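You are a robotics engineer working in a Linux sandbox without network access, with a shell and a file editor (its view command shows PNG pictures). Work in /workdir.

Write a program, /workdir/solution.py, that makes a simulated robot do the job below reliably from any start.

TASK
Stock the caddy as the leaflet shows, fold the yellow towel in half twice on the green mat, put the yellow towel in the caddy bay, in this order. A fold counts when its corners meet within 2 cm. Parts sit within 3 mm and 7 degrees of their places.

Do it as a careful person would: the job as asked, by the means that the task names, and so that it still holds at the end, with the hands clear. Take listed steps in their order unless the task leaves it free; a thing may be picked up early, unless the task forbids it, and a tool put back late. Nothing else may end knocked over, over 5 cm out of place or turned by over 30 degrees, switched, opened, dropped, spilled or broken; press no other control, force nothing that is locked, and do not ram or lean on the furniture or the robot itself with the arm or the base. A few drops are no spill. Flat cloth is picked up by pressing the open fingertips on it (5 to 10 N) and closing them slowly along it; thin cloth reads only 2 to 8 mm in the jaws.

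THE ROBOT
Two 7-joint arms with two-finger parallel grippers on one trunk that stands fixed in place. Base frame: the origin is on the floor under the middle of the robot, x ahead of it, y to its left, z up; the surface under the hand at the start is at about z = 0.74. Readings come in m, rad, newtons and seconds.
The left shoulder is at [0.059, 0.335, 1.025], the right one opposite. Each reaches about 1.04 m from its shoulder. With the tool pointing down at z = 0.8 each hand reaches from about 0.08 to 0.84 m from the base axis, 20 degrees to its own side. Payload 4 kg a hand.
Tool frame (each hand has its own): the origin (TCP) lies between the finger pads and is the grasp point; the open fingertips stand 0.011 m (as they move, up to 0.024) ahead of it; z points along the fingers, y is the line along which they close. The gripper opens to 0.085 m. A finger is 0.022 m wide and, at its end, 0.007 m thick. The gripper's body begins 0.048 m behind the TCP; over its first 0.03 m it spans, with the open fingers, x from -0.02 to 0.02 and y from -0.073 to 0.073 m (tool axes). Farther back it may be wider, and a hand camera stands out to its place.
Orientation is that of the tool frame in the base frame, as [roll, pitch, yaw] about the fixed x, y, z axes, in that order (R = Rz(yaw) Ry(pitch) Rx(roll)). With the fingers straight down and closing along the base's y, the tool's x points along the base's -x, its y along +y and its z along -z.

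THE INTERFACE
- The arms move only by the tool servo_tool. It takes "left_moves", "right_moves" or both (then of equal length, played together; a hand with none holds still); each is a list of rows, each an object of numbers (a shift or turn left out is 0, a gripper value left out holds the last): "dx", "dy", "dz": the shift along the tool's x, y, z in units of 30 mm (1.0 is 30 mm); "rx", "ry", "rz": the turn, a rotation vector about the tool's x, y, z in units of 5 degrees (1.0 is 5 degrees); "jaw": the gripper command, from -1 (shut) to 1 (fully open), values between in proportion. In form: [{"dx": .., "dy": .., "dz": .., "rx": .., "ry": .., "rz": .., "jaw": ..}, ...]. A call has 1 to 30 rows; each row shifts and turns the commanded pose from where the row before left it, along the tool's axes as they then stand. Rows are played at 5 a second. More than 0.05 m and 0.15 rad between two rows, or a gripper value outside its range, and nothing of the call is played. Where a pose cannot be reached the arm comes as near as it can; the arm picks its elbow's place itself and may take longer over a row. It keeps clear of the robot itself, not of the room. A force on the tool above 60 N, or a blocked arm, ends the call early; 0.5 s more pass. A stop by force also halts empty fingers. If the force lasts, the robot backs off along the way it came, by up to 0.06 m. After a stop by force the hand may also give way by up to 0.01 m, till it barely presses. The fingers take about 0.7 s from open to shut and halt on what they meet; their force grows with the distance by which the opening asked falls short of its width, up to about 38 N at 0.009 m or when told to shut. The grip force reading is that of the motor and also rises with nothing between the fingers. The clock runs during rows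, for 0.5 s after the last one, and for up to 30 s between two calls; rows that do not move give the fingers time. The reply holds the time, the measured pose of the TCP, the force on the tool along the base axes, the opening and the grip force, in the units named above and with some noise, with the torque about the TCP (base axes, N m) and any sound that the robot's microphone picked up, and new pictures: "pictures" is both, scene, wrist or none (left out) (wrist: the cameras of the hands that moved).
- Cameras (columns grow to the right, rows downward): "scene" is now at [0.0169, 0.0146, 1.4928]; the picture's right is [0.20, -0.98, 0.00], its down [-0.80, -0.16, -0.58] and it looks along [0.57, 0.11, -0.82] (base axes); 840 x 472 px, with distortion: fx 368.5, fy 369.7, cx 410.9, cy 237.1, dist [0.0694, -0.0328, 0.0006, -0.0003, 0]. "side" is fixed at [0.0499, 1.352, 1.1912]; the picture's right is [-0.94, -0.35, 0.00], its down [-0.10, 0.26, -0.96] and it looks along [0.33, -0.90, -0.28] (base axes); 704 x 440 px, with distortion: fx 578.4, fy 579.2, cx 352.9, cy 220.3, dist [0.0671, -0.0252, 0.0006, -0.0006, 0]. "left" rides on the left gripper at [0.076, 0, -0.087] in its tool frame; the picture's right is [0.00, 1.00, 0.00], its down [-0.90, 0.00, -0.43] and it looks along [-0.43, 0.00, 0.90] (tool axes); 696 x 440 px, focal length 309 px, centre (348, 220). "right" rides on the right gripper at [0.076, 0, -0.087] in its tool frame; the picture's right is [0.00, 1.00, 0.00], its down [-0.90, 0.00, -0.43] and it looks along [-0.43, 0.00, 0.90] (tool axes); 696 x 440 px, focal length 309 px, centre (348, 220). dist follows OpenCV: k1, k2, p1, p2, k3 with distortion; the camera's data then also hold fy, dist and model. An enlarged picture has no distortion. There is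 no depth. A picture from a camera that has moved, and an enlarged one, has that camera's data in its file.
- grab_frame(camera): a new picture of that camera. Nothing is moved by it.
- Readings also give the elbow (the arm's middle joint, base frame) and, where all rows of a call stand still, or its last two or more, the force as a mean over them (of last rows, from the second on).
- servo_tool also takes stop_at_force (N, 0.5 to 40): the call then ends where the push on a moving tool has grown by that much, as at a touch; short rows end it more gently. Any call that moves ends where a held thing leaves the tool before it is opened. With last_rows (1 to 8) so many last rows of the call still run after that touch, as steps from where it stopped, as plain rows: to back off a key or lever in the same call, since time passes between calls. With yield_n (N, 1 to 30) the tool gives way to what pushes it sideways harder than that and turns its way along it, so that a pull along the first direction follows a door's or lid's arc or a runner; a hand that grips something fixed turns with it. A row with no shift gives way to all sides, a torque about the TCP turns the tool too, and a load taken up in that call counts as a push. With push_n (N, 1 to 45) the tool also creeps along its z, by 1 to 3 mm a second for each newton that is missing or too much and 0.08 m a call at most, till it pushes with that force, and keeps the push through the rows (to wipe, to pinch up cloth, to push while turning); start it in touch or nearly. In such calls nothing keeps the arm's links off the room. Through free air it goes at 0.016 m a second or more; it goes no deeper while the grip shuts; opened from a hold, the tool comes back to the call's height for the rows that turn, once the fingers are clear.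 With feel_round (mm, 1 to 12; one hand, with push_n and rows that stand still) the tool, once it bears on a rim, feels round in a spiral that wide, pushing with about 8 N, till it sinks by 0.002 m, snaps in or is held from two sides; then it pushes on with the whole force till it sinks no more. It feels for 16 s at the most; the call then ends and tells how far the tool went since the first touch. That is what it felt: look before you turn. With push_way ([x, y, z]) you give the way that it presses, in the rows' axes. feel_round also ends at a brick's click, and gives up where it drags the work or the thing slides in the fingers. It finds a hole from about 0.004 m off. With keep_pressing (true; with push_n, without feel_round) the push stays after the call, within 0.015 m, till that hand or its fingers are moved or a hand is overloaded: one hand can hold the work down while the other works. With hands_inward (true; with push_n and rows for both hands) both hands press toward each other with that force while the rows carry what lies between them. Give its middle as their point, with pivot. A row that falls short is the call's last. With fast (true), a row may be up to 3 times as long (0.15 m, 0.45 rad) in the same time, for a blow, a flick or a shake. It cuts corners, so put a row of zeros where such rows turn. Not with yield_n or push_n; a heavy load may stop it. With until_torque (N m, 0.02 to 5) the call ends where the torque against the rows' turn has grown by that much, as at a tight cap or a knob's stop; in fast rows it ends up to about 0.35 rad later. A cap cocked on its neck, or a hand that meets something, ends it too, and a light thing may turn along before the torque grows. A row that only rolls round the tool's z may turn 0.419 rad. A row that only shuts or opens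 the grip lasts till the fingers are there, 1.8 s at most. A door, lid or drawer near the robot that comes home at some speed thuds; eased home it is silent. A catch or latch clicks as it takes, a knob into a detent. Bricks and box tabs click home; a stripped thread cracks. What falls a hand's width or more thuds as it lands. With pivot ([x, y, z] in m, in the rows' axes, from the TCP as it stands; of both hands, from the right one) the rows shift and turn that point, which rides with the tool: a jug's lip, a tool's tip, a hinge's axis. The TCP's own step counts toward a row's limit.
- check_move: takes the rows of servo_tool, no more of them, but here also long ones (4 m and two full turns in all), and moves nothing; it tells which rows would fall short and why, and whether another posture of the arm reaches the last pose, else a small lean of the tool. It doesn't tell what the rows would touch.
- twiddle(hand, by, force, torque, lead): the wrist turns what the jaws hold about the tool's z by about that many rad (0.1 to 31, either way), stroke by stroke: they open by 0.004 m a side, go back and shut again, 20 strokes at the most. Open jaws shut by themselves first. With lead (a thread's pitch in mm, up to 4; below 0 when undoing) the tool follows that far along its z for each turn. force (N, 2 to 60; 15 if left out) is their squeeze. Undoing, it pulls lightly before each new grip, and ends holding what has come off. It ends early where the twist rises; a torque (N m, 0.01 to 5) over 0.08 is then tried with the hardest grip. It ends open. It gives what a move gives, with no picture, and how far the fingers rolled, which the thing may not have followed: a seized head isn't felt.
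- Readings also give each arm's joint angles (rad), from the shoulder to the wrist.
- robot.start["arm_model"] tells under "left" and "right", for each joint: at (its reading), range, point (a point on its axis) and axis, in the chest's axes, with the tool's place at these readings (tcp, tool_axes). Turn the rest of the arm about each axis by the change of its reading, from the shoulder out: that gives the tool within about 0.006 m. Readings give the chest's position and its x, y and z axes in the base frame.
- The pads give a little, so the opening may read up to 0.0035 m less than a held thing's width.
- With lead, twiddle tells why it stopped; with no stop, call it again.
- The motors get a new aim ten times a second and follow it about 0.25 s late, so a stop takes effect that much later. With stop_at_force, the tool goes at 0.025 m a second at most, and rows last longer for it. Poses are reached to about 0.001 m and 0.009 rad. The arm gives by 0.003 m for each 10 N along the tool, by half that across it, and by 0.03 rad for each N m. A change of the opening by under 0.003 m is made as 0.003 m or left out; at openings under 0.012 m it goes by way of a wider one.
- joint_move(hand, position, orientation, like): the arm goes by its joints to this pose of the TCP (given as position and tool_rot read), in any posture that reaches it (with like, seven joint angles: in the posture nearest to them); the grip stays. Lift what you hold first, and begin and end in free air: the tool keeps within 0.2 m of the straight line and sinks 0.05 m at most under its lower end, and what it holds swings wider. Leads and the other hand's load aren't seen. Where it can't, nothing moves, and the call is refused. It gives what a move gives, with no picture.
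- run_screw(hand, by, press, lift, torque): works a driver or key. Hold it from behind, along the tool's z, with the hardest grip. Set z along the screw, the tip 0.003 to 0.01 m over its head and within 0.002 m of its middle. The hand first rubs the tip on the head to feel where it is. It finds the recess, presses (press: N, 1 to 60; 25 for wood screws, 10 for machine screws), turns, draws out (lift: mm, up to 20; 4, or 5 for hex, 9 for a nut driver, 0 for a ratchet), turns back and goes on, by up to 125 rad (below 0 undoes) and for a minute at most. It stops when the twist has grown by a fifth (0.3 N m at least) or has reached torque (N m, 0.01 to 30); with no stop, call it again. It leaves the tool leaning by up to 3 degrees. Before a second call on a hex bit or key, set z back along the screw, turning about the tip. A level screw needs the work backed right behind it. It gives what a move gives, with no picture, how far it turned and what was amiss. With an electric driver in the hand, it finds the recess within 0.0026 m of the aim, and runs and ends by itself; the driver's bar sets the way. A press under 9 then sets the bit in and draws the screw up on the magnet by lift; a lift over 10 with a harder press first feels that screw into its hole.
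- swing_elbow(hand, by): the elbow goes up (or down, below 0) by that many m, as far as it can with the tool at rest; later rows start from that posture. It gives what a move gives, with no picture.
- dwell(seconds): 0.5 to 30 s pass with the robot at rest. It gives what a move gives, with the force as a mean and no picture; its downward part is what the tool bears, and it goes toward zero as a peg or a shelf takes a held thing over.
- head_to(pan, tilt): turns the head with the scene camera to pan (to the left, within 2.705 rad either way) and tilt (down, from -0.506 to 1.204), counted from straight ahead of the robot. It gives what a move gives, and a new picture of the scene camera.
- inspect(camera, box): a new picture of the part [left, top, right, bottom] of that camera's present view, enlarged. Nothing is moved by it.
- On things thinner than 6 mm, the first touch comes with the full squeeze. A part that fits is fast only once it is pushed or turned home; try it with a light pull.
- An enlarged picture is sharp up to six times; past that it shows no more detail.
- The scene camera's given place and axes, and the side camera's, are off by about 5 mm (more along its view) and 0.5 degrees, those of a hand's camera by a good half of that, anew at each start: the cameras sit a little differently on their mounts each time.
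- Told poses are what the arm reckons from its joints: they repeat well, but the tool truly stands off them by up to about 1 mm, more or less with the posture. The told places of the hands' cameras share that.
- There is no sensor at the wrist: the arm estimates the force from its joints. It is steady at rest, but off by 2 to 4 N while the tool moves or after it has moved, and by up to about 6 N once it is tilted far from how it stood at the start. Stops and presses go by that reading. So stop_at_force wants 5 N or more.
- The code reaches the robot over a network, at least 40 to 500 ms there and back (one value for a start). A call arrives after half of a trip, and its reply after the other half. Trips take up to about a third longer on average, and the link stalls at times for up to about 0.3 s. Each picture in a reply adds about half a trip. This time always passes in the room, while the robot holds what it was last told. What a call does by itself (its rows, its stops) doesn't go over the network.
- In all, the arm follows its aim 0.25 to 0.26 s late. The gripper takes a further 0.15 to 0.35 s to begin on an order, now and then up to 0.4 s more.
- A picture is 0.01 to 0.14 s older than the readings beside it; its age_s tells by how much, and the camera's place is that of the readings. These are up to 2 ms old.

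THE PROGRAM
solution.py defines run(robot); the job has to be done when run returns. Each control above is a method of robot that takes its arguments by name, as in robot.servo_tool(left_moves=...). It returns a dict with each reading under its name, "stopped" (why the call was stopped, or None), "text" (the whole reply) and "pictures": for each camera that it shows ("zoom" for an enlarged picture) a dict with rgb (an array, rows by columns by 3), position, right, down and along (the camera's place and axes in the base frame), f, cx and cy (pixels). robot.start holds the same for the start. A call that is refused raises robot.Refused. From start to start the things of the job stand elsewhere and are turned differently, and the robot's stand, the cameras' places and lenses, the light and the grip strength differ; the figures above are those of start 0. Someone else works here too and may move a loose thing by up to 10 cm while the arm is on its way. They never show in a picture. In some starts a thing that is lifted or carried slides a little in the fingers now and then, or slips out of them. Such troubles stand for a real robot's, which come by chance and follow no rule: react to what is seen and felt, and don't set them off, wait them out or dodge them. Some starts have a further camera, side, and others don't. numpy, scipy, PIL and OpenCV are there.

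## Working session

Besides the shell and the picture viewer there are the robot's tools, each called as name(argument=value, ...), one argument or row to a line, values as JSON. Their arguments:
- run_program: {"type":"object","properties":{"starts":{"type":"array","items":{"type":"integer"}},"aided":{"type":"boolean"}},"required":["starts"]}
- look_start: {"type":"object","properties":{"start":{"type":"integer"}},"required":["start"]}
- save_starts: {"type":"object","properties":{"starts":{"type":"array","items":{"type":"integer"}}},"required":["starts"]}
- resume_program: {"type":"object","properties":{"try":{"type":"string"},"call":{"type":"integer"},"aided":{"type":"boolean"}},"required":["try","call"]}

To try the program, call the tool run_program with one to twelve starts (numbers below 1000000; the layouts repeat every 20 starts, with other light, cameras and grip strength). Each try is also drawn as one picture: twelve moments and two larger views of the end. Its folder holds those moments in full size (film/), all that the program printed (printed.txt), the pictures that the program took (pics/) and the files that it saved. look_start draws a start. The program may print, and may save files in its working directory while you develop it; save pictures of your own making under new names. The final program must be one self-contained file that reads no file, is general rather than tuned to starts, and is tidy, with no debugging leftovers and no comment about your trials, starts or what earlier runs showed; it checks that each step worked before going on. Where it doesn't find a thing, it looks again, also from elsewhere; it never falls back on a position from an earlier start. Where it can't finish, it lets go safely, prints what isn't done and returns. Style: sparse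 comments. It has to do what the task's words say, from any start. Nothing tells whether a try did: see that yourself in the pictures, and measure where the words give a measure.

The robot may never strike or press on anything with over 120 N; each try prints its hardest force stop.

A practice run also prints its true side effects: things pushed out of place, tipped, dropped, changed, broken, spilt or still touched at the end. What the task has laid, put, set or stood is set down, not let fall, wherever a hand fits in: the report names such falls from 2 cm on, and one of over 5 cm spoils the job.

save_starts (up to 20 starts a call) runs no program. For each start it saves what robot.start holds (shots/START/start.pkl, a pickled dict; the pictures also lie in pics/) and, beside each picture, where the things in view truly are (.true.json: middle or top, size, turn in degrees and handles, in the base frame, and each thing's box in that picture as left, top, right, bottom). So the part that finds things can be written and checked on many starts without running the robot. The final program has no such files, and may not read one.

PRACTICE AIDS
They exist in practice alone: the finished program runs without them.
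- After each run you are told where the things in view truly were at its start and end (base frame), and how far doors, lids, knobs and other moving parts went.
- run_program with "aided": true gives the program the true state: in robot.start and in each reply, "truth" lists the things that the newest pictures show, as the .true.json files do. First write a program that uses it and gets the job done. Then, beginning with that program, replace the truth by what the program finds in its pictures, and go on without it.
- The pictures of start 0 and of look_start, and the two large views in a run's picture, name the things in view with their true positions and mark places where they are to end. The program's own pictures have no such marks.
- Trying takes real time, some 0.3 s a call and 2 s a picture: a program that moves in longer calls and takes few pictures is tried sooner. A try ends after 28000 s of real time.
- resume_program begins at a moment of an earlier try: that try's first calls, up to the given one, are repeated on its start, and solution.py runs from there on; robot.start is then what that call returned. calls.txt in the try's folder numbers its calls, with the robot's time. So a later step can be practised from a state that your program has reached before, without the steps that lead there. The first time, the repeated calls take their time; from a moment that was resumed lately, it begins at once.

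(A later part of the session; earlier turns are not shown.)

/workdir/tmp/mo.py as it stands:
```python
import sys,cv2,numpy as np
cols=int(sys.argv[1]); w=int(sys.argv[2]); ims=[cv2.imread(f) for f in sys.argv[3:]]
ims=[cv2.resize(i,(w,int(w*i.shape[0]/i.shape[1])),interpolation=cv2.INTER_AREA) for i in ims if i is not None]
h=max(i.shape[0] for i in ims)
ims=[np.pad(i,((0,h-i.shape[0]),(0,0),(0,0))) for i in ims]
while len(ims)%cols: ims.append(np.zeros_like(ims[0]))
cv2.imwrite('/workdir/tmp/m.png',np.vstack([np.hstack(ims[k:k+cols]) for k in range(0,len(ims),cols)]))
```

```bash
cd /workdir && python3 - <<'E'
import re,glob
s=open(sorted(glob.glob('/workdir/runs/069_*'))[0]+'/solution.py').read()
for f in ('gather','nip','line_grips','centre_grip','first_fold','fold','lay','let_go'):
    m=re.search(r'    def %s\(.*?(?=\n    def |\n\n\n)'%f,s,re.S)
    if m: print(m.group(0))
E
for d in runs/069_start{1,10,11,2,4}; do echo "## $d"; grep -A14 -E "gaps fold1" $d/log.txt | grep -vE "^===|^--|lane|ironed|best|taut" | cut -c1-170; done | head -120
```

```text
    def gather(self, grips):
        """Presses the fingertips on the cloth and draws it up into a ridge between them."""
        poses = {h: grip.pose() for h, grip in grips.items()}
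        if self.go({h: [(p + 0.03 * UP, R), (p + 0.007 * UP,)] for h, (p, R) in poses.items()}, speed=0.1)["stopped"]:
            raise Lost
        rows = {}
        for h, grip in grips.items():
            widths = np.linspace(grip.w, 0.014, 6)
            slide = bool(grip.tilt) * np.sign(poses[h][1][:2, 1] @ grip.closing) * (widths[0] - widths[1]) / 2 / 0.03
            rows[h] = [{"jaw": self.jaw[h]}] * 4 + [{"dy": slide, "jaw": 2 * w / MAX_OPEN - 1} for w in widths[1:]]
        self.play(rows, push_n=5)
        log("   down", [round(1000 * (self.fingertips(h)[2] - MAT), 1) for h in grips], [round(self.force(h)[2], 1) for h in grips], [grips[h].side for h in grips])

    def nip(self, grips, least=0.0):
        self.go({h: [(self.pos(h) + z / 1000 * UP, None, 0.0) for z in (1, 1.5, 2, 2.5, 3, 3.5, 4, 6, 12, 20, 28)] for h in grips})
        self.check_hold(grips, least)

    def line_grips(self, quad, swing_to, insets):
        """Top grips at both ends of the line that halves the quad from side to side, closing across that line."""
        a, b, c, d = max((np.roll(quad, k, 0) for k in range(4)), key=lambda q: unit(q[0] + q[1] - q[2] - q[3])[1])
        ends = (a + b) / 2, (c + d) / 2
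        swing, closing = wrap(swing_to - bearing(ends[0] - ends[1])), -left_of(unit(ends[0] - ends[1]))
        ways = [Grip(xy + inset * unit(quad.mean(0) - xy) - 0.022 * closing, closing, 0.044).ways(h, self.posts(), swing, side_cost=10.0 if h == "left" else 1.0)
                for h, xy, inset in zip(HANDS, ends, insets)]
        return best_pair(*ways)[0]

    def centre_grip(self, hand, grip, inset, length=0.0):
        """Moves a hovering grip to the middle of its edge; what the edge lacks of length is rucked up at its far end."""
        inward = left_of(grip.closing) * (-1 if hand == "left" else 1)
        xy = grip.xy + grip.w / 2 * grip.closing
        cloth = self.close_look(hand, xy, 0.2)
        if not cloth.found:
            raise Lost
        edge = xy - inward * cloth.reach(xy, -inward, np.outer(np.linspace(-0.025, 0.025, 6), grip.closing))
        ahead, behind = (cloth.reach(edge, s * grip.closing, np.outer(np.linspace(0.012, 0.05, 8), inward)) for s in (1, -1))
        middle = edge + inset * inward + (ahead - behind + max(length - ahead - behind, 0) * grip.closing[0]) / 2 * grip.closing
        log("   centre", hand, "moved", mm([(middle - xy) @ grip.closing, (middle - xy) @ inward]), "edge", mm(ahead + behind))
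        if abs((middle - xy) @ grip.closing) > 0.025 or norm(middle - xy) > 0.045:
            raise Lost
        grip.xy = middle - grip.w / 2 * grip.closing

    def first_fold(self, grips):
        self.hover(grips)
        length = max(SIDES, key=lambda side: abs(side - norm(grips["left"].xy - grips["right"].xy) - 0.042))
        for h in HANDS:
            self.centre_grip(h, grips[h], 0.021, length)
        aims(self, grips)
        self.pinch(grips)
        bar, way, drop = Bar(self), -left_of(heading(SKEW)), length / 2 - 0.017
        end = np.array([np.clip(0.56, self.mat[0] - 0.02, self.mat[0] + 0.04), self.mat[1] - 0.12])
        bar.go((bar.middle, drop + 0.03), speed=0.1)
        bar.lay(end, way, drop, 0.16, 0.008, SKEW)
        spots = {h: (self.pos(h) - at(0.025 * way, 0), self.rot(h)) for h in HANDS}
        self.let_go({h: way for h in HANDS}, 0.016, 0.025, False)
        gaps(self, "fold1", way, heading(SKEW), True)
        self.go({h: [(p + 0.04 * UP, R), (p,)] for h, (p, R) in spots.items()}, speed=0.1)
        self.drag({h: ROLL * way for h in HANDS})
        self.rise(HANDS)
        gaps(self, "rolled", way, heading(SKEW), True)

    def fold(self):
        self.dice, self.let_go_at, self.laid, self.ironed, self.flips = np.random.default_rng(0), [], X, [], 0
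        folds = 0
        for self.round in range(ROUNDS):
            cloth = self.survey_towel()
            if not cloth.found:
                raise Unfinished("the towel was not found")
            quad, (short, stray), share = cloth.quad(), cloth.flaws(), cloth.area / AREA
            lack = [l[0] for l in cloth.lacks(self.laid)] if share > 0.9 else [1.0]
            log("===", self.round, self.state["clock"], "folds", folds, "area %.2f" % share, "box", mm(cloth.box()), "short", mm(np.minimum(short, 1)), "stray", mm(stray), towel(self)["lies_open"], mm(towel(self)["own_corners"]))
            drawing("it%02d" % self.round, self.view, cloth)
            if share > 0.9:
                state(self, "", cloth)
            if self.state["clock"] > 800:
                return
            done, folds = folds, 0
            try:
                if done:
                    corner_zoom(self, cloth, "cz%02d" % self.round, (1, 1))
                    if done == 1:
                        corner_zoom(self, cloth, "cy%02d" % self.round, (-1, 1))
                if done == 2 and true_gap(self, 2) < 0.021 and self.state["clock"] > 400:
                    folds = 2
                    return self.carry(cloth)
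                if done == 1 and true_gap(self, 1) < 0.021:
                    grips = self.line_grips(quad, 0.0, (0.02, 0.011))
                    if grips:
                        folds = 1
                        self.second_fold(grips, cloth.box()[1])
                        folds = 2
                        continue
                flat = share > 0.985 and short.max() < 0.009 and stray < 0.013
                if not flat and share > 0.92 and self.smooth(cloth):
                    continue
                if flat or share > 0.98 and min(max(lack), short.max()) < 0.013 and stray < 0.015:
                    grips = self.line_grips(quad, SKEW, (0.021, 0.021))
                    if grips:
                        self.first_fold(grips)
                        folds, self.flips = 1, 0
                        continue
                self.flatten(cloth, done > 0)
            except Lost:
                self.recover()
        raise Unfinished("the towel is not folded")
    def lay(self, end, way, drop, graze, low, angle, speed=0.08, strict=True):
        """Draws the cloth, which hangs by drop, down along way until the fingertips are at end; first its tail skims along for graze."""
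        start = end - (drop - 0.02 + graze) * way
        self.go((start, drop + 0.03), angle=angle, speed=speed + 0.02, strict=strict)
        self.go((start, drop + 0.006), (start + graze * way, drop - 0.022), (end - 0.03 * way, low + 0.022), (end, low), speed=speed, strict=strict)
    def let_go(self, ways, w, sweep, rise=True):
        """Opens toward each hand's way and strokes on along it, so that the pinched ridge lies down flat."""
        start = {h: self.pos(h) for h in ways}
        self.go({h: [(start[h] + at(way * w * k / 4, 0), None, w * k / 2) for k in (1, 2)] + [(None,)] * 2 for h, way in ways.items()})
        self.go({h: [self.leaning(h, start[h] + at(way * (w / 2 + k * sweep), z)) for k, z in ((1, 0), (1.3, 0.05))] for h, way in ways.items()}, speed=0.06)
        self.let_go_at = [p[:2] for p in start.values()]
        if rise:
            self.rise(ways)

## runs/069_start1
   gaps fold1 [((1, 2), [-3, 5, 0]), ((0, 3), [4, 9, 2])]
   dragged [(4.3, 4.0), (2.2, 5.1)]
   gaps rolled [((1, 2), [6, 6, 2]), ((0, 3), [13, 9, 3])]
   centre left moved [1, -26] edge 305
   centre right moved [-3, 3] edge 296
   aims {'left': [(-153, -8), (144, -13), (150, -19), (-144, -21)], 'right': [(-149, 148), (148, 143), (154, 137), (-140, 135)]} [(-1.32, 0.0), (-1.32, -0.3)]
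   down [1.7, 3.3] [5.3, 6.3] [0.0, -0.3]
   pinched [0.0044, 0.0024]
   gaps fold2 max 23 [(2, [0, 0, 4]), (1, [-10, 2, 6]), (3, [-3, -20, 7]), (0, [-12, 1, 8])]
   down [5.4, 6.8] [6.8, 5.2] [-0.1, -0.45]
   pinched [0.0068, 0.0044]
      > 289.7 stopped in row 2 (right hand): the held thing left the tool
LOST False [0.006, 0.0]
   gaps fold1 [((1, 0), [1, 3, 9]), ((2, 3), [11, 17, 13])]
   dragged [(4.1, 5.0), (2.3, 2.5)]
   gaps rolled [((1, 0), [9, 6, 8]), ((2, 3), [16, 19, 14])]
   down [3.7, 2.5] [5.1, 5.4] [-0.1, -0.1]
   pinched [0.0036, 0.0024]
      > 577.4 stopped in row 1 (right hand): the force on the tool changed by as much as was asked
   down [1.1, 2.1] [3.8, 4.9] [0.0, -0.15]
   pinched [0.0024, 0.0032]
      > 616.2 stopped in row 4 (right hand): the force on the tool changed by as much as was asked
   gaps fold1 [((2, 1), [1, -13, 5]), ((3, 0), [15, -9, 4])]
   dragged [(4.3, 2.6), (2.3, 2.5)]
   gaps rolled [((2, 1), [11, -11, 4]), ((3, 0), [25, -8, 2])]
   down [4.0, 2.9] [5.9, 5.5] [-0.15, -0.15]
   pinched [0.008, 0.0092]
      > 781.6 stopped in row 1 (left hand): the held thing left the tool
LOST False [0.0, 0.0028]
   gaps end [((2, 3), [41, 27, 33]), ((0, 1), [-270, 17, 9])]
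## runs/069_start10
   gaps fold1 [((1, 0), [-11, -1, 1]), ((2, 3), [0, 7, 1])]
   dragged [(3.6, 4.7), (2.8, 2.7)]
   gaps rolled [((0, 1), [-6, 0, 2]), ((2, 3), [9, 8, 1])]
   centre left moved [1, -26] edge 335
   centre right moved [0, 3] edge 327
   aims {'left': [(158, -14), (157, -8), (-169, -14), (-161, -23)], 'right': [(159, 129), (158, 136), (-168, 129), (-160, 120)]} [(-1.35, 0.0), (-1.35, -0.45)]
   down [2.1, 6.0] [4.2, 4.7] [0.0, -0.45]
   pinched [0.0036, 0.002]
   gaps fold2 max 25 [(0, [0, 0, 1]), (1, [-15, -3, 1]), (2, [-16, 9, 3]), (3, [7, 9, 3])]
   down [4.8, 10.7] [6.1, 3.9] [0.05, -0.8]
   pinched [0.0076, 0.0]
   gaps fold1 [((2, 3), [7, -4, 15]), ((1, 0), [2, -1, 9])]
   dragged [(3.5, 4.1), (2.7, 3.3)]
   gaps rolled [((2, 3), [16, -3, 13]), ((1, 0), [8, 0, 10])]
   centre left moved [-2, -25] edge 333
   centre right moved [-1, 5] edge 330
   aims {'left': [(-161, -23), (-161, -15), (164, -9), (162, -25)], 'right': [(-162, 113), (-162, 122), (164, 128), (161, 112)]} [(-1.34, 0.0), (-1.34, -0.45)]
   down [2.2, 4.9] [5.2, 4.8] [0.0, -0.45]
   pinched [0.002, 0.0023]
   down [2.6, 3.6] [5.1, 4.4] [0.0, 0.15]
   pinched [0.0023, 0.0076]
   gaps fold1 [((3, 2), [-2, 1, 1]), ((0, 1), [4, 3, 2])]
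   dragged [(3.7, 4.7), (2.8, 1.8)]
   gaps rolled [((2, 3), [-9, -4, 2]), ((0, 1), [11, 4, 3])]
   centre left moved [0, -25] edge 337
   centre right moved [-1, 2] edge 332
   aims {'left': [(-167, -11), (-163, -22), (164, -20), (160, -11)], 'right': [(-166, 132), (-162, 121), (165, 123), (161, 132)]} [(-1.33, 0.0), (-1.33, -0.45)]
   down [2.2, 6.4] [6.0, 5.5] [0.0, -0.45]
   pinched [0.0036, 0.0032]
   gaps fold2 max 37 [(0, [0, 0, 1]), (2, [37, 4, 1]), (3, [31, 2, 1]), (1, [25, -10, 7])]
   gaps end max 37 [(0, [0, 0, 1]), (2, [4, -37, 1]), (3, [2, -31, 1]), (1, [-10, -25, 7])]
## runs/069_start11
   gaps fold1 [((0, 3), [1, -2, 13]), ((1, 2), [-3, -3, 4])]
   dragged [(1.6, 3.7), (2.8, 2.5)]
   gaps rolled [((0, 3), [10, -2, 12]), ((1, 2), [6, -5, 2])]
   centre left moved [0, -25] edge 304
   centre right moved [2, 3] edge 297
   aims {'left': [(154, -13), (-139, -11), (-144, -17), (153, -23)], 'right': [(152, 144), (-142, 146), (-146, 140), (150, 134)]} [(-1.32, 0.0), (-1.32, -0.3)]
   down [0.9, 3.5] [4.2, 5.8] [0.0, -0.3]
   pinched [0.0043, 0.0029]
   gaps fold2 max 14 [(0, [0, 0, 1]), (3, [9, 2, 1]), (1, [1, 4, 11]), (2, [2, 6, 13])]
   down [4.4, 3.8] [4.6, 5.9] [0.1, -0.05]
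   pinched [0.0029, 0.0052]
      > 246.1 stopped in row 1 (right hand): the force on the tool changed by as much as was asked
   gaps fold1 [((2, 1), [-3, -8, 3]), ((3, 0), [4, -2, 1])]
   dragged [(1.6, 3.1), (2.5, 1.6)]
   gaps rolled [((2, 1), [5, -8, 4]), ((3, 0), [13, -2, 4])]
   centre left moved [1, -24] edge 304
   centre right moved [4, 3] edge 302
   aims {'left': [(-147, -20), (147, -14), (154, -8), (-145, -7)], 'right': [(-151, 136), (143, 142), (151, 148), (-149, 149)]} [(-1.34, 0.0), (-1.34, -0.3)]
   down [1.0, 3.4] [4.0, 4.7] [0.0, -0.3]
   pinched [0.0052, 0.0023]
   gaps fold2 max 20 [(2, [0, 0, 3]), (3, [-6, -1, 4]), (1, [12, -7, 11]), (0, [-2, -1, 13])]
   clamp [(3.14, 0.05), (3.14, -0.2)]
   toe moved [7, -1]
   toe moved [7, 4]
   pinched [0.0041, 0.0081]
## runs/069_start2
   gaps fold1 [((2, 3), [-2, 0, 1]), ((1, 0), [5, 4, 6])]
   dragged [(4.5, 1.4), (2.9, 1.3)]
   gaps rolled [((3, 2), [-8, -2, 3]), ((1, 0), [9, 5, 2])]
   centre left moved [0, -23] edge 330
   centre right moved [-1, 0] edge 329
   aims {'left': [(-162, -29), (-167, -19), (159, -7), (161, -15)], 'right': [(-161, 113), (-166, 122), (159, 134), (161, 126)]} [(-1.35, 0.0), (-1.35, -0.45)]
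   down [2.5, 6.3] [4.8, 4.1] [0.0, -0.45]
   pinched [0.0019, 0.0016]
   down [3.8, 2.5] [5.1, 6.0] [-0.1, -0.05]
   pinched [0.0019, 0.0029]
      > 268.1 stopped in row 2 (right hand): the force on the tool changed by as much as was asked
   gaps fold1 [((2, 3), [-5, -2, 0]), ((1, 0), [1, 0, 9])]
   dragged [(4.5, 2.4), (2.7, 5.1)]
   gaps rolled [((2, 3), [6, -1, 2]), ((1, 0), [10, -2, 8])]
   centre left moved [-2, -24] edge 333
   centre right moved [-1, -1] edge 331
   aims {'left': [(-164, -20), (-162, -10), (165, -10), (163, -15)], 'right': [(-165, 125), (-164, 135), (163, 135), (162, 130)]} [(-1.34, 0.0), (-1.34, -0.45)]
   down [1.9, 6.1] [4.6, 4.9] [0.0, -0.45]
   pinched [0.0035, 0.0016]
   gaps fold2 max 18 [(2, [0, 0, 1]), (3, [15, 4, 2]), (1, [-1, 1, 3]), (0, [1, 0, 13])]
   clamp [(3.12, 0.1), (3.12, -0.3)]
   toe moved [1, 0]
   toe moved [2, 1]
   pinched [0.0045, 0.0032]
## runs/069_start4
   gaps fold1 [((0, 3), [-5, -6, 5]), ((1, 2), [-2, -5, 2])]
   dragged [(3.5, 4.7), (2.6, 3.6)]
   gaps rolled [((0, 3), [2, -6, 5]), ((1, 2), [6, -8, 0])]
   centre left moved [-3, -25] edge 307
   centre right moved [0, 3] edge 295
```

```bash
cd /workdir && for s in 100 101 103 104 105 106 107 109 110 111; do echo "#### $s $(head -1 runs/099_start$s/log.txt | cut -c1-25)"; grep -E "order|strip|   edge|centre right|gaps (drawn|both|hanging|laid|fold2)|widths" runs/099_start$s/log.txt | sed -e "s/{.*}//" | awk '/strip/{p=1} p{print} /fold2/{p=0}' | cut -c1-150; done; ls runs/099_start10[0136]/zh*
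```

```text
#### 100 V 7 {'right': 'hem', 'bar
   strip  [(3.59, -0.05), (-1.13, -0.8), (-1.13, -0.15)]
   edge [1, 4]
   edge [-7, 6, 10] [-6, 10, 1] [ 1.  -3.1  4.1] 0.03
   gaps drawn [((2, 3), [-6, -6, 14]), ((1, 0), [-5, -3, 9])]
   strip  [(3.6, -0.05), (-1.11, -0.8), (-1.11, -0.15)]
   edge [-2, 2]
   edge [-2, 12, 12] [-8, 11, 2] [ 0.2 -1.4  6.4] 0.0243
   gaps drawn [((2, 3), [-6, -6, 13]), ((1, 0), [-5, 8, 8])]
   gaps both [((2, 3), [-1, -15, 15]), ((1, 0), [-5, 9, 10])]
   widths [0.0024, 0.0024]
   gaps hanging max 67 xy 66 [[-3, -15, 37], [0, 0, 34], [16, 46, 31], [13, 49, 45]]
   gaps laid max 48 xy 48 [[-1, -11, 1], [0, 0, 1], [12, 35, 1], [0, 31, 14]]
   gaps fold2 max 48 xy 48 [[-2, -11, 1], [0, 0, 1], [11, 35, 1], [-1, 30, 15]]
#### 101 V 14 {'right': 'pinch', '
   strip  [(3.43, -0.05), (-1.29, -0.8), (3.43, -0.45)]
   edge [3, 1]
   edge [3, 12, 13] [-5, 10, 2] [3.1 0.5 6.5] 0.0285
   gaps drawn [((2, 3), [-1, -9, 3]), ((1, 0), [-1, 9, 16])]
   centre right moved [1, 0] edge 323
   gaps both [((2, 3), [-3, -11, 3]), ((1, 0), [-1, 8, 17])]
   widths [0.0022, 0.003]
   gaps hanging max 55 xy 54 [[2, -21, 36], [0, 0, 31], [24, 28, 29], [17, 27, 38]]
   gaps laid max 24 xy 24 [[0, 2, 1], [0, 0, 2], [7, 23, 4], [1, 19, 10]]
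   gaps fold2 max 24 xy 24 [[1, 3, 1], [0, 0, 2], [6, 23, 5], [0, 17, 10]]
#### 103 V 4 {'right': 'hem', 'bar
   strip  [(3.61, -0.05), (-4.24, 0.45), (-1.1, 0.0)]
   edge [-1, 3]
   edge [-1, 9, 11] [-5, 3, 3] [3.4 3.1 7.1] 0.0381
   edge [-1, 12, 15] [-7, 3, 3] [2.5 1.6 7.5] 0.0347
   gaps drawn [((0, 3), [-17, -5, 1]), ((2, 1), [-7, 13, 19])]
   gaps both [((0, 3), [-18, -4, 1]), ((2, 1), [-7, 9, 14])]
   widths [0.0021, 0.0021]
   gaps hanging max 63 xy 63 [[-7, -16, 46], [0, 0, 33], [-39, 38, 43], [-29, 36, 39]]
   gaps laid max 40 xy 39 [[2, -16, 1], [0, 0, 6], [9, -38, 16], [26, -21, 10]]
   gaps fold2 max 38 xy 37 [[3, -16, 1], [0, 0, 7], [7, -36, 15], [23, -18, 7]]
#### 104 V 15 {'right': 'pinch', '
   strip  [(3.59, -0.05), (-1.13, -0.6), (3.59, -0.3)]
   edge [0, 3]
   edge [0, 7, 11] [-4, 7, 2] [3.9 3.9 6.1] 0.0304
   edge [0, 14, 15] [-6, 7, 2] [4.4 1.8 8.8] 0.0269
   gaps drawn [((0, 1), [-18, -10, 15]), ((3, 2), [-2, 9, 3])]
   centre right moved [-1, 2] edge 331
   gaps both [((0, 1), [-7, -29, 17]), ((3, 2), [-1, 9, 3])]
   strip  [(3.51, -0.05), (-1.2, -0.6), (3.51, -0.3)]
   edge [1, 17]
   gaps drawn [((0, 1), [-16, -13, 14]), ((3, 2), [-1, 10, 4])]
   centre right moved [-2, 2] edge 305
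   gaps both [((0, 1), [-17, -13, 13]), ((3, 2), [10, 26, 10])]
   widths [0.0016, 0.0035]
   gaps hanging [((0, 1), [31, -31, 33]), ((3, 2), [66, 15, 43])]
   gaps laid [((2, 1), [22, -28, 13]), ((0, 3), [-49, -20, 1])]
   gaps fold2 [((2, 1), [23, -29, 12]), ((0, 3), [-49, -18, 1])]
   strip  [(3.56, -0.05), (-1.15, -0.6), (3.56, -0.3)]
   edge [1, 8]
   edge [1, 10, 6] [-4, 7, 2] [1.  2.  4.3] 0.0363
   edge [1, 15, 10] [-6, 6, 2] [ 0.2 -0.3  8.8] 0.0316
   gaps drawn [((1, 0), [14, 2, 4]), ((2, 3), [-12, 10, 14])]
   centre right moved [0, 0] edge 328
   gaps both [((1, 0), [14, 2, 4]), ((2, 3), [-12, 8, 13])]
   widths [0.0023, 0.0016]
   gaps hanging max 51 xy 50 [[-16, -15, 43], [0, 0, 36], [-37, 31, 34], [-24, 35, 35]]
   gaps laid max 42 xy 41 [[3, -16, 1], [0, 0, 6], [0, -41, 16], [11, -27, 21]]
   gaps fold2 max 39 xy 38 [[1, -13, 1], [0, 0, 6], [-2, -38, 15], [9, -24, 20]]
#### 105 V 9 {'right': 'pinch', 'b
   strip  [(3.34, -0.05), (-1.37, -0.8), (3.34, -0.3)]
   edge [0, 2]
   edge [0, 12, 12] [-4, 10, 2] [ 2.2 -1.   8. ] 0.0296
   gaps drawn [((2, 3), [1, -4, 1]), ((0, 1), [1, 2, 0])]
   centre right moved [1, 0] edge 322
   gaps both [((3, 2), [-4, 16, 1]), ((0, 1), [3, 0, 0])]
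   widths [0.0032, 0.004]
   gaps hanging max 37 xy 23 [[-3, -15, 44], [0, 0, 45], [1, 8, 15], [-1, 5, 32]]
   gaps laid max 31 xy 30 [[-1, -1, 1], [0, 0, 2], [29, 4, 4], [17, 3, 1]]
   gaps fold2 max 30 xy 30 [[-1, -1, 1], [0, 0, 2], [29, 3, 4], [17, 3, 1]]
#### 106 V 7 {'right': 'hem', 'bar
   strip  [(3.6, -0.05), (-1.11, -0.6), (-1.11, 0.0)]
   edge [1, 1]
   edge [1, 10, 13] [-7, 4, 2] [ 2.9 -0.9  5.6] 0.0269
   edge [1, 14, 17] [-9, 4, 3] [ 3.2 -1.1  7.3] 0.0244
   gaps drawn [((1, 0), [1, 6, 6]), ((2, 3), [-16, 20, 9])]
   gaps both [((1, 0), [0, 7, 5]), ((2, 3), [-18, 19, 9])]
   widths [0.0025, 0.002]
   gaps hanging max 86 xy 82 [[-5, -4, 58], [0, 0, 34], [-24, 28, 37], [-30, 74, 33]]
   gaps laid max 71 xy 69 [[-27, -8, 1], [0, 0, 1], [5, -27, 12], [37, -35, 16]]
   gaps fold2 max 70 xy 68 [[-27, -7, 1], [0, 0, 2], [5, -26, 12], [36, -33, 16]]
#### 107 V 17 {'right': 'pinch', '
   strip  [(3.66, -0.05), (-1.05, -0.6), (3.66, -0.3)]
   edge [0, 6]
   edge [0, 12, 8] [-4, 6, 2] [4.  2.5 6.6] 0.032
   gaps drawn [((3, 2), [1, -4, 6]), ((0, 1), [1, 11, 12])]
   centre right moved [-1, 0] edge 327
   gaps both [((3, 2), [8, -17, 4]), ((0, 1), [8, 24, 13])]
   widths [0.0024, 0.002]
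   gaps hanging [((1, 2), [14, 18, 0]), ((0, 3), [1, 112, 0])]
   gaps laid [((1, 2), [-3, 13, 1]), ((0, 3), [9, -62, 2])]
   gaps fold2 [((1, 2), [-4, 12, 1]), ((0, 3), [7, -60, 4])]
#### 109 V 18 {'right': 'pinch', '
   strip  [(3.34, -0.05), (-4.51, 0.45), (3.34, -0.2)]
   edge [-2, 6]
   edge [-3, 5, 8] [-2, 4, 2] [ 3.3 -3.1  4.2] 0.042
   edge [-9, 5, 14] [-5, 3, 3] [ 3.7 -3.5  5.9] 0.0365
   gaps drawn [((2, 1), [-5, -4, 12]), ((3, 0), [-11, -3, 16])]
   order [0, 3, 2, 1]
   centre right moved [2, -1] edge 331
   strip  [(3.34, -0.05), (-4.52, 0.45), (3.34, -0.2)]
   edge [0, 3]
   edge [-6, 2, 11] [-4, 4, 3] [ 1.6 -2.4  5.7] 0.0376
   gaps drawn [((2, 1), [-2, -3, 10]), ((3, 0), [-6, 1, 15])]
   strip  [(3.34, -0.05), (-4.51, 0.45), (3.34, -0.2)]
   edge [0, 1]
   edge [-1, 6, 13] [-5, 6, 2] [ 3.2 -1.   5.4] 0.0319
   edge [-1, 10, 17] [-6, 5, 3] [ 4.4 -0.5  6.5] 0.0283
   gaps drawn [((2, 1), [-4, -4, 10]), ((3, 0), [-16, 4, 14])]
   centre right moved [-2, 2] edge 301
   gaps both [((2, 1), [6, -24, 10]), ((3, 0), [-13, 4, 12])]
   order [0, 1, 2, 3]
   centre right moved [0, -1] edge 302
   strip  [(3.32, -0.05), (-1.39, -0.6), (3.32, -0.3)]
   edge [0, 2]
   edge [-12, 8, 12] [-6, 6, 2] [ 0.8 -3.4  6.2] 0.0272
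   gaps drawn [((2, 3), [2, -8, 6]), ((1, 0), [-3, -2, 7])]
   strip  [(3.34, -0.05), (-1.37, -0.6), (3.34, -0.3)]
   edge [-3, 2]
   edge [-6, 2, 12] [-3, 7, 2] [ 5.2 -1.8  4.6] 0.0264
   edge [-15, 14, 20] [-6, 7, 2] [ 5.5 -0.6  6.4] 0.0167
   gaps drawn [((2, 3), [1, -8, 6]), ((1, 0), [-4, -2, 7])]
   centre right moved [0, -2] edge 325
   gaps both [((2, 3), [5, -20, 1]), ((1, 0), [5, 16, 2])]
   widths [0.0032, 0.0015]
   gaps hanging max 57 xy 57 [[6, -5, 47], [0, 0, 34], [13, 19, 28], [20, 50, 50]]
   gaps laid max 29 xy 29 [[-24, 17, 1], [0, 0, 1], [4, 22, 1], [-13, 26, 6]]
   gaps fold2 max 29 xy 29 [[-24, 17, 1], [0, 0, 1], [4, 22, 1], [-13, 25, 6]]
#### 110 V 8 {'right': 'pinch', 'b
   strip  [(3.6, -0.05), (-4.25, 0.45), (3.6, -0.2)]
   edge [0, 13]
   edge [0, 14, 4] [-3, 5, 2] [ 3.2 -2.2  4.6] 0.0464
   gaps drawn [((3, 0), [4, 12, 5]), ((2, 1), [-5, 7, 15])]
   centre right moved [-1, 0] edge 294
   gaps both [((3, 0), [13, -8, 4]), ((2, 1), [-4, 15, 15])]
   widths [0.0016, 0.002]
   gaps hanging [((0, 1), [-2, -34, 19]), ((2, 3), [-47, 124, 9])]
   gaps laid [((1, 0), [23, -5, 13]), ((2, 3), [42, -130, 6])]
   gaps fold2 [((1, 0), [22, -4, 15]), ((2, 3), [38, -130, 5])]
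   strip  [(3.61, -0.05), (-4.25, 0.45), (3.61, -0.2)]
   edge [-1, 2]
   edge [-1, 9, 12] [-4, 4, 2] [ 4.2 -0.1  6.8] 0.038
   edge [-1, 14, 16] [-6, 3, 3] [3.6 0.  7.3] 0.0348
   gaps drawn [((2, 1), [1, -7, 7]), ((3, 0), [-14, 7, 17])]
   centre right moved [1, 0] edge 297
   gaps both [((2, 1), [0, -5, 9]), ((3, 0), [-14, 0, 18])]
   widths [0.0024, 0.0032]
   gaps hanging max 55 xy 55 [[-15, -18, 40], [0, 0, 39], [-3, 18, 34], [-5, 36, 40]]
   gaps laid max 28 xy 18 [[2, -14, 1], [0, 0, 18], [13, -4, 21], [16, -8, 25]]
   gaps fold2 max 26 xy 17 [[3, -14, 1], [0, 0, 17], [13, -3, 19], [16, -6, 22]]
#### 111 V 4 {'right': 'hem', 'bar
   strip  [(3.54, -0.05), (-1.17, -0.6), (-1.17, 0.0)]
   edge [-1, 1]
   edge [-2, 11, 13] [-7, 6, 2] [1.1 0.  5.5] 0.0285
   edge [-2, 14, 17] [-8, 5, 3] [3.2 0.3 7.5] 0.0248
   gaps drawn [((1, 0), [2, -3, 1]), ((2, 3), [0, 12, 2])]
   gaps both [((1, 0), [1, 0, 1]), ((2, 3), [-1, 9, 2])]
   widths [0.0027, 0.002]
   gaps hanging max 30 xy 28 [[1, -6, 46], [0, 0, 32], [-25, -5, 37], [-22, 10, 35]]
   gaps laid max 60 xy 59 [[-30, -18, 7], [0, 0, 1], [11, -2, 1], [28, -5, 4]]
   gaps fold2 max 57 xy 57 [[-29, -21, 7], [0, 0, 1], [11, -1, 1], [25, -4, 3]]
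runs/099_start100/zh22_1.jpg
runs/099_start100/zh22_2.jpg
runs/099_start100/zh23_1.jpg
runs/099_start100/zh23_2.jpg
runs/099_start100/zh23_3.jpg
runs/099_start100/zh23_c.jpg
runs/099_start100/zh23_h.jpg
runs/099_start101/zh16_1.jpg
runs/099_start101/zh16_2.jpg
runs/099_start101/zh16_3.jpg
runs/099_start101/zh16_c.jpg
runs/099_start101/zh16_h.jpg
runs/099_start103/zh18_1.jpg
runs/099_start103/zh18_2.jpg
runs/099_start103/zh18_3.jpg
runs/099_start103/zh18_c.jpg
runs/099_start103/zh18_h.jpg
runs/099_start106/zh12_1.jpg
runs/099_start106/zh12_2.jpg
runs/099_start106/zh12_3.jpg
runs/099_start106/zh12_c.jpg
runs/099_start106/zh12_h.jpg
```

```bash
cd /workdir && python3 tmp/mo.py 3 600 runs/099_start100/zh23_3.jpg runs/099_start100/zh23_c.jpg runs/099_start100/zh23_h.jpg runs/099_start101/zh16_3.jpg runs/099_start101/zh16_c.jpg runs/099_start101/zh16_h.jpg runs/099_start103/zh18_3.jpg runs/099_start103/zh18_c.jpg runs/099_start103/zh18_h.jpg; for d in runs/081_*; do grep -hE "RESULT" $d/log.txt | cut -c1-100; done | sort
```

```text
RESULT D 0.0026 w 0.0021 stagger -10 z [24, 1]
RESULT D 0.0034 empty
RESULT D 0.0042 w 0.0015 stagger 16 z [1, 31]
RESULT D 0.0042 w 0.0016 stagger -30 z [26, 9]
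RESULT D 0.005 empty
RESULT D 0.005 w 0.0021 stagger 20 z [13, 29]
RESULT E 0.0026 w 0.0004 stagger -77 z [14, 12]
RESULT E 0.0026 w 0.0029 stagger 2 z [32, 34]
RESULT E 0.0034 w 0.0016 stagger -5 z [23, 10]
RESULT E 0.0042 w 0.0021 stagger -19 z [22, 41]
RESULT E 0.005 w 0.0021 stagger 10 z [5, 41]
RESULT E 0.005 w 0.0024 stagger 4 z [1, 24]
RESULT S 0.0026 w 0.0024 stagger 3 z [10, 13]
RESULT S 0.0026 w 0.0027 stagger 1 z [1, 20]
RESULT S 0.0026 w 0.0029 stagger -9 z [1, 14]
RESULT S 0.0026 w 0.0035 stagger 2 z [10, 12]
RESULT S 0.0034 w 0.0017 stagger -17 z [1, 15]
RESULT S 0.0034 w 0.002 stagger 0 z [10, 13]
RESULT S 0.0034 w 0.0021 stagger 0 z [2, 24]
RESULT S 0.0034 w 0.0023 stagger -19 z [1, 9]
RESULT S 0.0042 w 0.0016 stagger 2 z [2, 3]
RESULT S 0.0042 w 0.002 stagger -9 z [1, 19]
RESULT S 0.0042 w 0.0027 stagger 3 z [30, 36]
RESULT S 0.0042 w 0.0033 stagger 11 z [1, 9]
RESULT S 0.005 w 0.0016 stagger 1 z [13, 18]
RESULT S 0.005 w 0.0017 stagger -17 z [1, 17]
RESULT S 0.005 w 0.0021 stagger -1 z [1, 26]
RESULT S 0.005 w 0.0039 stagger -12 z [5, 8]
```

View /workdir/tmp/m.png

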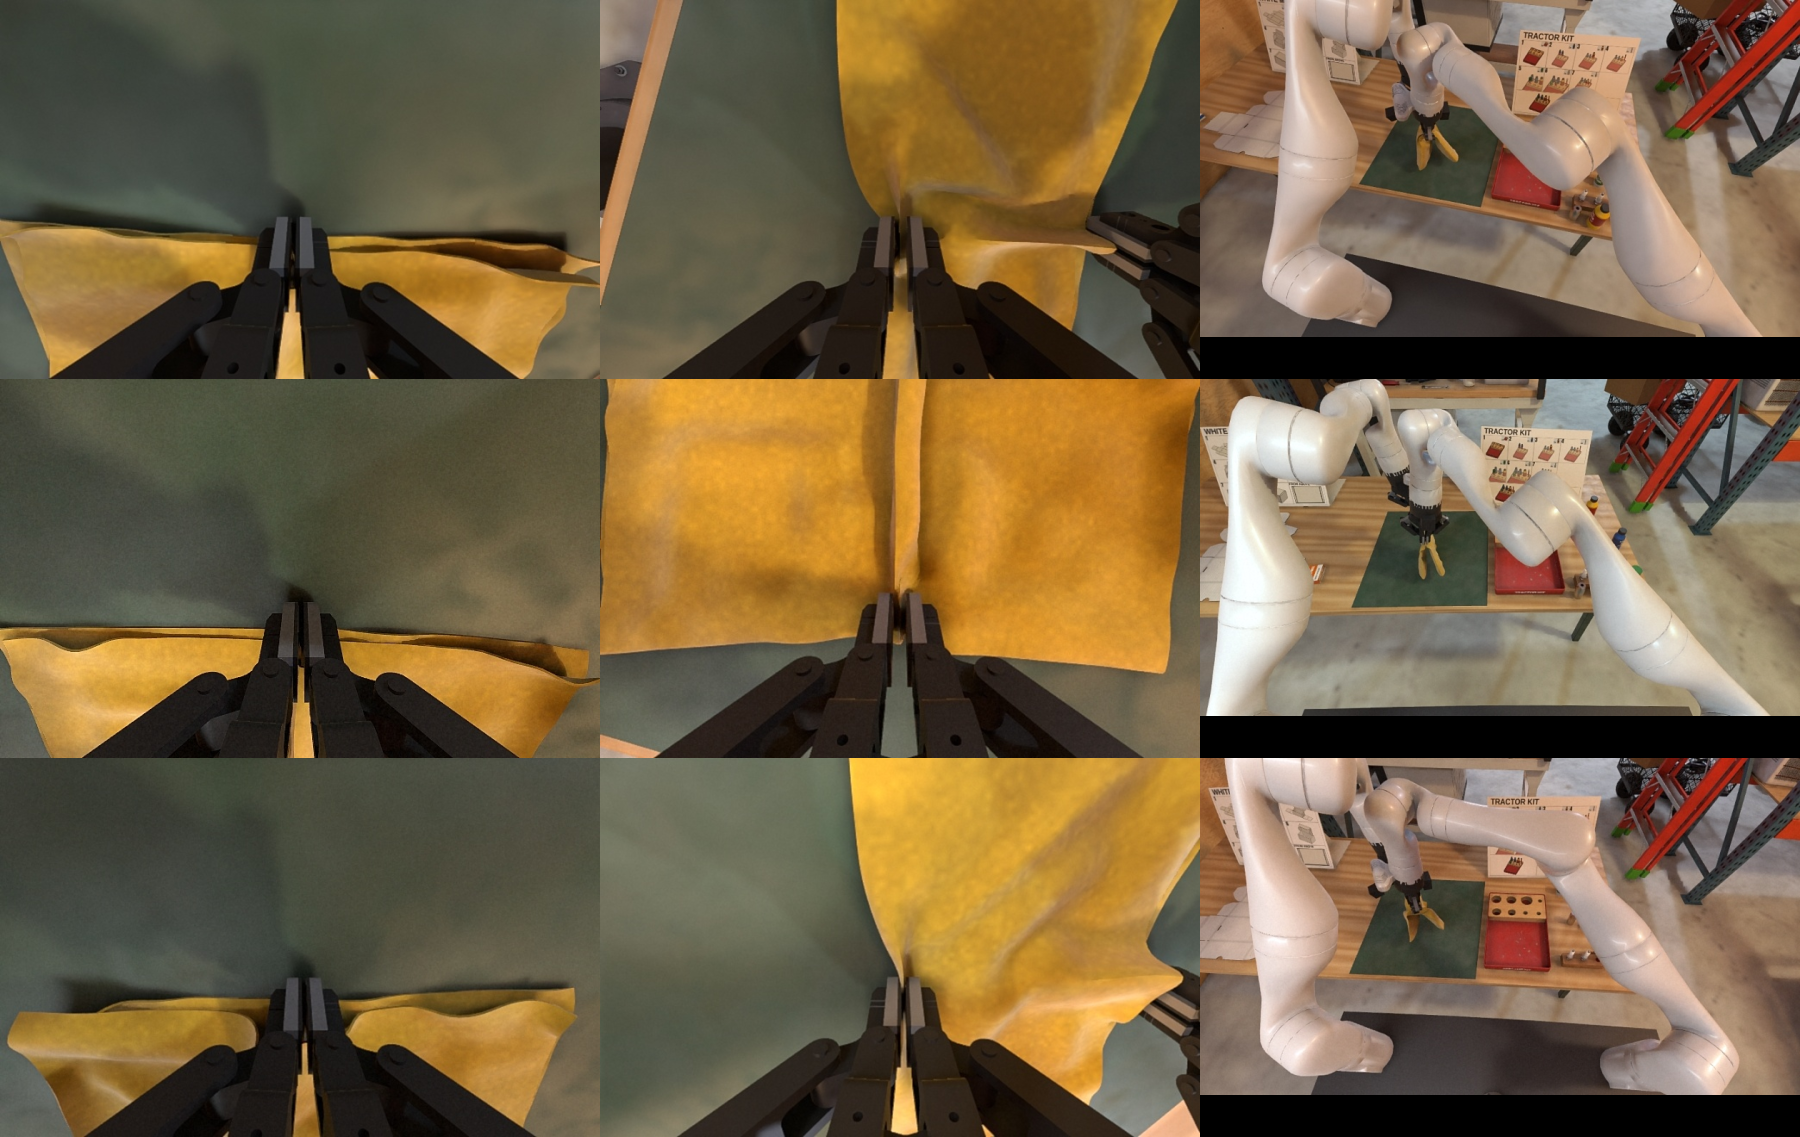

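```bash
cd /workdir; cat exp/s2.py exp/s3.py | cut -c1-190; for d in runs/07[0-5]_* runs/077_* runs/079_* runs/080_*; do echo "## $d"; grep -E "gaps|pinched|^V|TRIAL" $d/log.txt | cut -c1-130 | tail -14; done
```

```text
def plough_fold(self, cloth):
    quad = cloth.quad()
    a, b, c, d = max((np.roll(quad, k, 0) for k in range(4)), key=lambda q: unit(q[0] + q[1] - q[2] - q[3])[1])
    along = unit(a + b - c - d)
    swing = wrap(-bearing(along))
    lanes = np.outer(np.linspace(-0.008, 0.008, 3), left_of(along))
    ways = []
    for h, xy, out, w in zip(HANDS, ((a + b) / 2, (c + d) / 2), (along, -along), V.get("w", (0.037, 0.033))):
        xy = xy + V.get("shift", 0.0075) * left_of(along)
        ways.append(Grip(xy + out * (cloth.reach(xy, out, lanes) + 0.007), -out, w, 0.1).ways(h, self.posts(), swing))
    grips, _ = best_pair(*ways)
    log("   plough", [(round(g.yaw, 2), g.side) for g in grips.values()])
    self.hover(grips)
    for h, g in grips.items():
        close = self.close_look(h, g.xy, 0.08)
        toe = g.xy - g.closing * (close.reach(g.xy, -g.closing, lanes) + 0.007)
        log("   toe moved", mm((toe - g.xy) @ g.closing))
        if norm(toe - g.xy) < 0.012:
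            g.xy = toe
    aims(self, grips)
    self.clamp(grips)
    bar, drop = Bar(self), cloth.box()[1] / 2 - 0.017
    end = np.array([placed(self.caddy, BAY)[0] - 0.004, self.mat[1] - 0.14])
    bar.go((bar.middle, drop + 0.03), speed=0.1)
    hanging(self)
    snap(self, "hang%02d" % self.round, self.robot.grab_frame(camera="scene"), "scene")
    bar.lay(end, -Y, drop, 0.1, 0.011, 0.0)
    gaps(self, "laid", -Y, X, True)
    self.let_go({"left": X, "right": -X}, 0.02, V.get("sweep", 0.02))
    gaps(self, "fold2", -Y, X, True)


def run(robot):
    b = resumed(robot)
    cloth = status(b, 0)
    state(b, "", cloth)
    b.first_fold(b.line_grips(cloth.quad(), SKEW, (0.021, 0.021)))
    cloth = status(b, 1)
    plough_fold(b, cloth)
    cloth = status(b, 2)
    corner_zoom(b, cloth)
    corner_zoom(b, cloth, "cy02", (-1, 1))


def exposure(b, grip):
    c = np.array(towel(b)["own_corners"])[:, :2]
    q = np.c_[(c - grip.xy) @ grip.closing, (c - grip.xy) @ left_of(grip.closing)]
    return np.mean([np.ptp(q[q[:, 0] * s > 0, 1]) for s in (1, -1)])


def slip_out(self, way):
    """The upper finger lifts off the leaning ridge, and the lower one is drawn out from under it."""
    paths = {}
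    for h in HANDS:
        p, R = self.pos(h), self.rot(h)
        upper = R[:, 1] * np.sign(R[2, 1])
        paths[h] = [(p + 0.004 * upper, None, 0.012), (p + 0.007 * upper, None, 0.018), (None,), (None,), (p + 0.007 * upper + at(0.02 * way, 0.002),), (p + at(0.035 * way, 0.05),)]
    self.go(paths, speed=0.06)
    self.rise(HANDS)


def fold2(self, grips, length):
    self.hover(grips)
    self.centre_grip("left", grips["left"], -0.005)
    zoom(self, "left", "zb%02d" % self.round)
    self.centre_grip("right", grips["right"], 0.011)
    aims(self, grips)
    back = V.get("unroll", 1.0) * exposure(self, grips["left"])
    log("   back", mm(back))
    self.gather({"left": grips["left"]})
    p, inward = self.pos("left"), -left_of(grips["left"].closing)
    self.go({"left": [(p + 0.005 * UP,), (p + 0.03 * UP, None, 0.036), (p + at((0.022 + back) * inward, 0.03),)]}, speed=0.08)
    zoom(self, "left", "zg%02d" % self.round)
    self.move("left", p + at((0.022 + back) * inward, 0.006), speed=0.06)
    still = {"jaw": self.jaw["left"]}
    self.play({"left": [still] * 3 + [dict(still, **dict(zip(("dx", "dy", "dz"), self.rot("left").T @ at(-back * inward, 0) / 4 / 0.03)))] * 4}, push_n=4)
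    log("   dragged", round(1000 * (self.fingertips("left")[2] - MAT), 1), self.force("left"))
    self.move("left", at(self.pos("left"), p[2] + 0.004))
    zoom(self, "left", "zh%02d" % self.round)
    gaps(self, "unrolled", inward, grips["left"].closing, True)
    grips["right"].xy = grips["right"].xy - back / 2 * inward
    self.gather({"right": grips["right"]})
    self.nip(grips, 0.0026)
    bar, drop = Bar(self), length / 2 - 0.017
    end = np.array([placed(self.caddy, BAY)[0] - 0.004, self.mat[1] - 0.14])
    bar.go((bar.middle, drop + 0.03), speed=0.1)
    hanging(self)
    bar.go((end + (drop + 0.08) * Y, drop + 0.03), angle=0.0, speed=0.1)
    bar.lean = V.get("tilt", 0.8) * Y
    bar.lay(end, -Y, drop, 0.1, 0.014, 0.0)
    show(self, "laid")
    gaps(self, "laid", -Y, X, True)
    slip_out(self, -Y)
    gaps(self, "fold2", -Y, X, True)


def run(robot):
    b = resumed(robot)
    cloth = status(b, 0)
    state(b, "", cloth)
    b.first_fold(b.line_grips(cloth.quad(), SKEW, (0.021, 0.021)))
    cloth = status(b, 1)
    fold2(b, b.line_grips(cloth.quad(), 0.0, (0.02, 0.011)), cloth.box()[1])
    cloth = status(b, 2)
    corner_zoom(b, cloth)
## runs/070_start7
   pinched [0.0021, 0.0021]
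   gaps fold1 [((0, 3), [0, -2, 4]), ((1, 2), [0, 1, 7])]
   gaps rolled [((0, 3), [8, 1, 4]), ((1, 2), [3, 4, 7])]
   pinched [0.0021, 0.0021]
   gaps laid max 83 [(0, [0, 0, 1]), (3, [81, 17, 2]), (1, [5, -9, 7]), (2, [14, -8, 15])]
   gaps fold2 max 84 [(0, [0, 0, 1]), (3, [82, 18, 1]), (1, [5, -9, 7]), (2, [16, -8, 16])]
## runs/071_start7
   pinched [0.0021, 0.0021]
   gaps fold1 [((0, 3), [-1, -2, 4]), ((1, 2), [0, 1, 7])]
   gaps rolled [((0, 3), [7, -2, 4]), ((1, 2), [10, 2, 7])]
   gaps unrolled [((0, 3), [5, 5, 3]), ((1, 2), [11, -7, 8])]
   pinched [0.0044, 0.0021]
   gaps laid max 25 [(3, [0, 0, 13]), (0, [-12, 8, 24]), (1, [-15, -4, 29]), (2, [-9, -12, 33])]
   gaps fold2 max 23 [(3, [0, 0, 13]), (0, [-14, 9, 22]), (1, [-16, -3, 28]), (2, [-11, -10, 31])]
## runs/072_start5
   pinched [0.0023, 0.0023]
   gaps fold1 [((1, 2), [3, 8, 0]), ((3, 0), [2, 0, 5])]
   gaps rolled [((2, 1), [6, -7, 2]), ((3, 0), [10, 0, 5])]
   gaps now [((2, 1), [-7, -5, 2]), ((3, 0), [-10, 3, 5])]
## runs/073_start5
   pinched [0.0029, 0.0023]
   gaps fold1 [((2, 1), [-3, -7, 1]), ((3, 0), [2, 4, 6])]
   gaps rolled [((2, 1), [7, -3, 2]), ((3, 0), [8, 5, 6])]
   gaps now [((2, 1), [-7, -1, 2]), ((3, 0), [-6, 7, 6])]
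   pinched [0.0096, 0.0041]
   gaps fold2 [((0, 1), [-5, -7, 2]), ((2, 3), [1, -6, 1])]
   gaps now [((0, 1), [5, -7, 2]), ((2, 3), [-1, -6, 1])]
   pinched [0.0029, 0.0032]
## runs/074_start5
   pinched [0.0023, 0.0023]
   gaps fold1 [((2, 1), [-2, -5, 1]), ((3, 0), [1, 4, 6])]
   gaps rolled [((2, 1), [8, -2, 2]), ((3, 0), [2, 8, 6])]
   gaps now [((2, 1), [-8, 0, 2]), ((3, 0), [0, 8, 6])]
   gaps now [((2, 1), [-8, 0, 2]), ((3, 0), [-2, 10, 7])]
   gaps now [((2, 1), [-8, 0, 2]), ((3, 0), [-2, 10, 6])]
   pinched [0.0, 0.0067]
   gaps now [((2, 1), [-13, 1, 2]), ((3, 0), [-7, 11, 6])]
## runs/075_start7
   pinched [0.0028, 0.0023]
   gaps fold1 [((0, 3), [0, -1, 4]), ((1, 2), [-3, 3, 8])]
   gaps rolled [((0, 3), [13, 0, 4]), ((1, 2), [13, 3, 7])]
   gaps now [((0, 3), [-13, 3, 4]), ((1, 2), [-12, 6, 7])]
   pinched inner [0.0021, 0.0]
   gaps now [((0, 3), [-14, 8, 4]), ((1, 2), [-17, 2, 9])]
   pinched inner [0.0021, 0.0023]
   gaps fold2 max 17 [(3, [0, 0, 4]), (0, [-5, 2, 6]), (1, [-1, 4, 12]), (2, [-2, -9, 18])]
   gaps now max 17 [(3, [0, 0, 4]), (0, [5, 2, 6]), (1, [1, 4, 12]), (2, [2, -9, 18])]
   gaps now max 15 [(3, [0, 0, 3]), (0, [5, 2, 5]), (1, [1, 4, 11]), (2, [0, 0, 18])]
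   pinched [0.0023, 0.0021]
## runs/077_start7
   pinched line [0.0028, 0.0023]
   gaps fold1 [((0, 3), [0, -1, 4]), ((1, 2), [-1, 2, 8])]
   gaps now [((0, 3), [0, -1, 4]), ((1, 2), [2, 2, 8])]
   gaps pushed [((0, 3), [-1, -4, 3]), ((1, 2), [-2, 6, 5])]
   pinched line [0.0021, 0.0021]
   gaps fold2 max 14 [(3, [0, 0, 4]), (0, [-7, -1, 6]), (1, [-3, 0, 11]), (2, [-4, -1, 17])]
   gaps now max 14 [(3, [0, 0, 4]), (0, [7, -1, 6]), (1, [3, 0, 11]), (2, [4, -1, 17])]
   pinched [0.0099, 0.0053]
   gaps bay max 20 [(3, [0, 0, 7]), (0, [-4, 2, 9]), (1, [-2, 1, 14]), (2, [11, 2, 22])]
   gaps in bay max 20 [(3, [0, 0, 7]), (0, [4, 2, 9]), (1, [2, 1, 14]), (2, [-11, 2, 22])]
   gaps in bay max 20 [(3, [0, 0, 6]), (0, [4, 1, 8]), (1, [3, 0, 13]), (2, [-10, 1, 22])]
   gaps in bay max 20 [(3, [0, 0, 6]), (0, [4, 0, 8]), (1, [3, 0, 13]), (2, [-10, 1, 22])]
## runs/079_start7
   pinched line [0.0028, 0.0023]
   gaps fold1 [((3, 0), [-3, -2, 1]), ((2, 1), [-3, 0, 1])]
   gaps now [((3, 0), [-3, -1, 1]), ((2, 1), [-3, 1, 1])]
   pinched [0.0023]
   pinched line [0.0021]
   gaps laid [((3, 2), [-45, -31, 10]), ((0, 1), [6, 15, 1])]
   gaps fold2 [((3, 2), [-45, -23, 4]), ((0, 1), [7, 10, 0])]
   gaps now [((3, 2), [-23, -45, 4]), ((0, 1), [10, 7, 0])]
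   pinched [0.0044, 0.0028]
## runs/080_start7
   pinched line [0.0021, 0.0023]
   gaps fold1 [((3, 0), [3, -3, 1]), ((2, 1), [-1, -1, 1])]
   gaps now [((3, 0), [-3, 3, 1]), ((2, 1), [-1, -1, 1])]
   pinched [0.0016, 0.0021]
   gaps laid max 24 [(3, [0, 0, 1]), (0, [-15, 5, 3]), (2, [-10, -16, 9]), (1, [-10, -16, 13])]
   gaps fold2 max 26 [(3, [0, 0, 1]), (0, [-14, 5, 2]), (2, [2, -15, 4]), (1, [2, -6, 10])]
   gaps now max 26 [(3, [0, 0, 1]), (0, [5, -14, 2]), (2, [-15, 2, 4]), (1, [-6, 2, 10])]
   gaps now max 20 [(1, [0, 0, 1]), (3, [-9, 4, 1]), (0, [-5, -12, 2]), (2, [-14, 6, 3])]
   pinched [0.0023, 0.0021]
```

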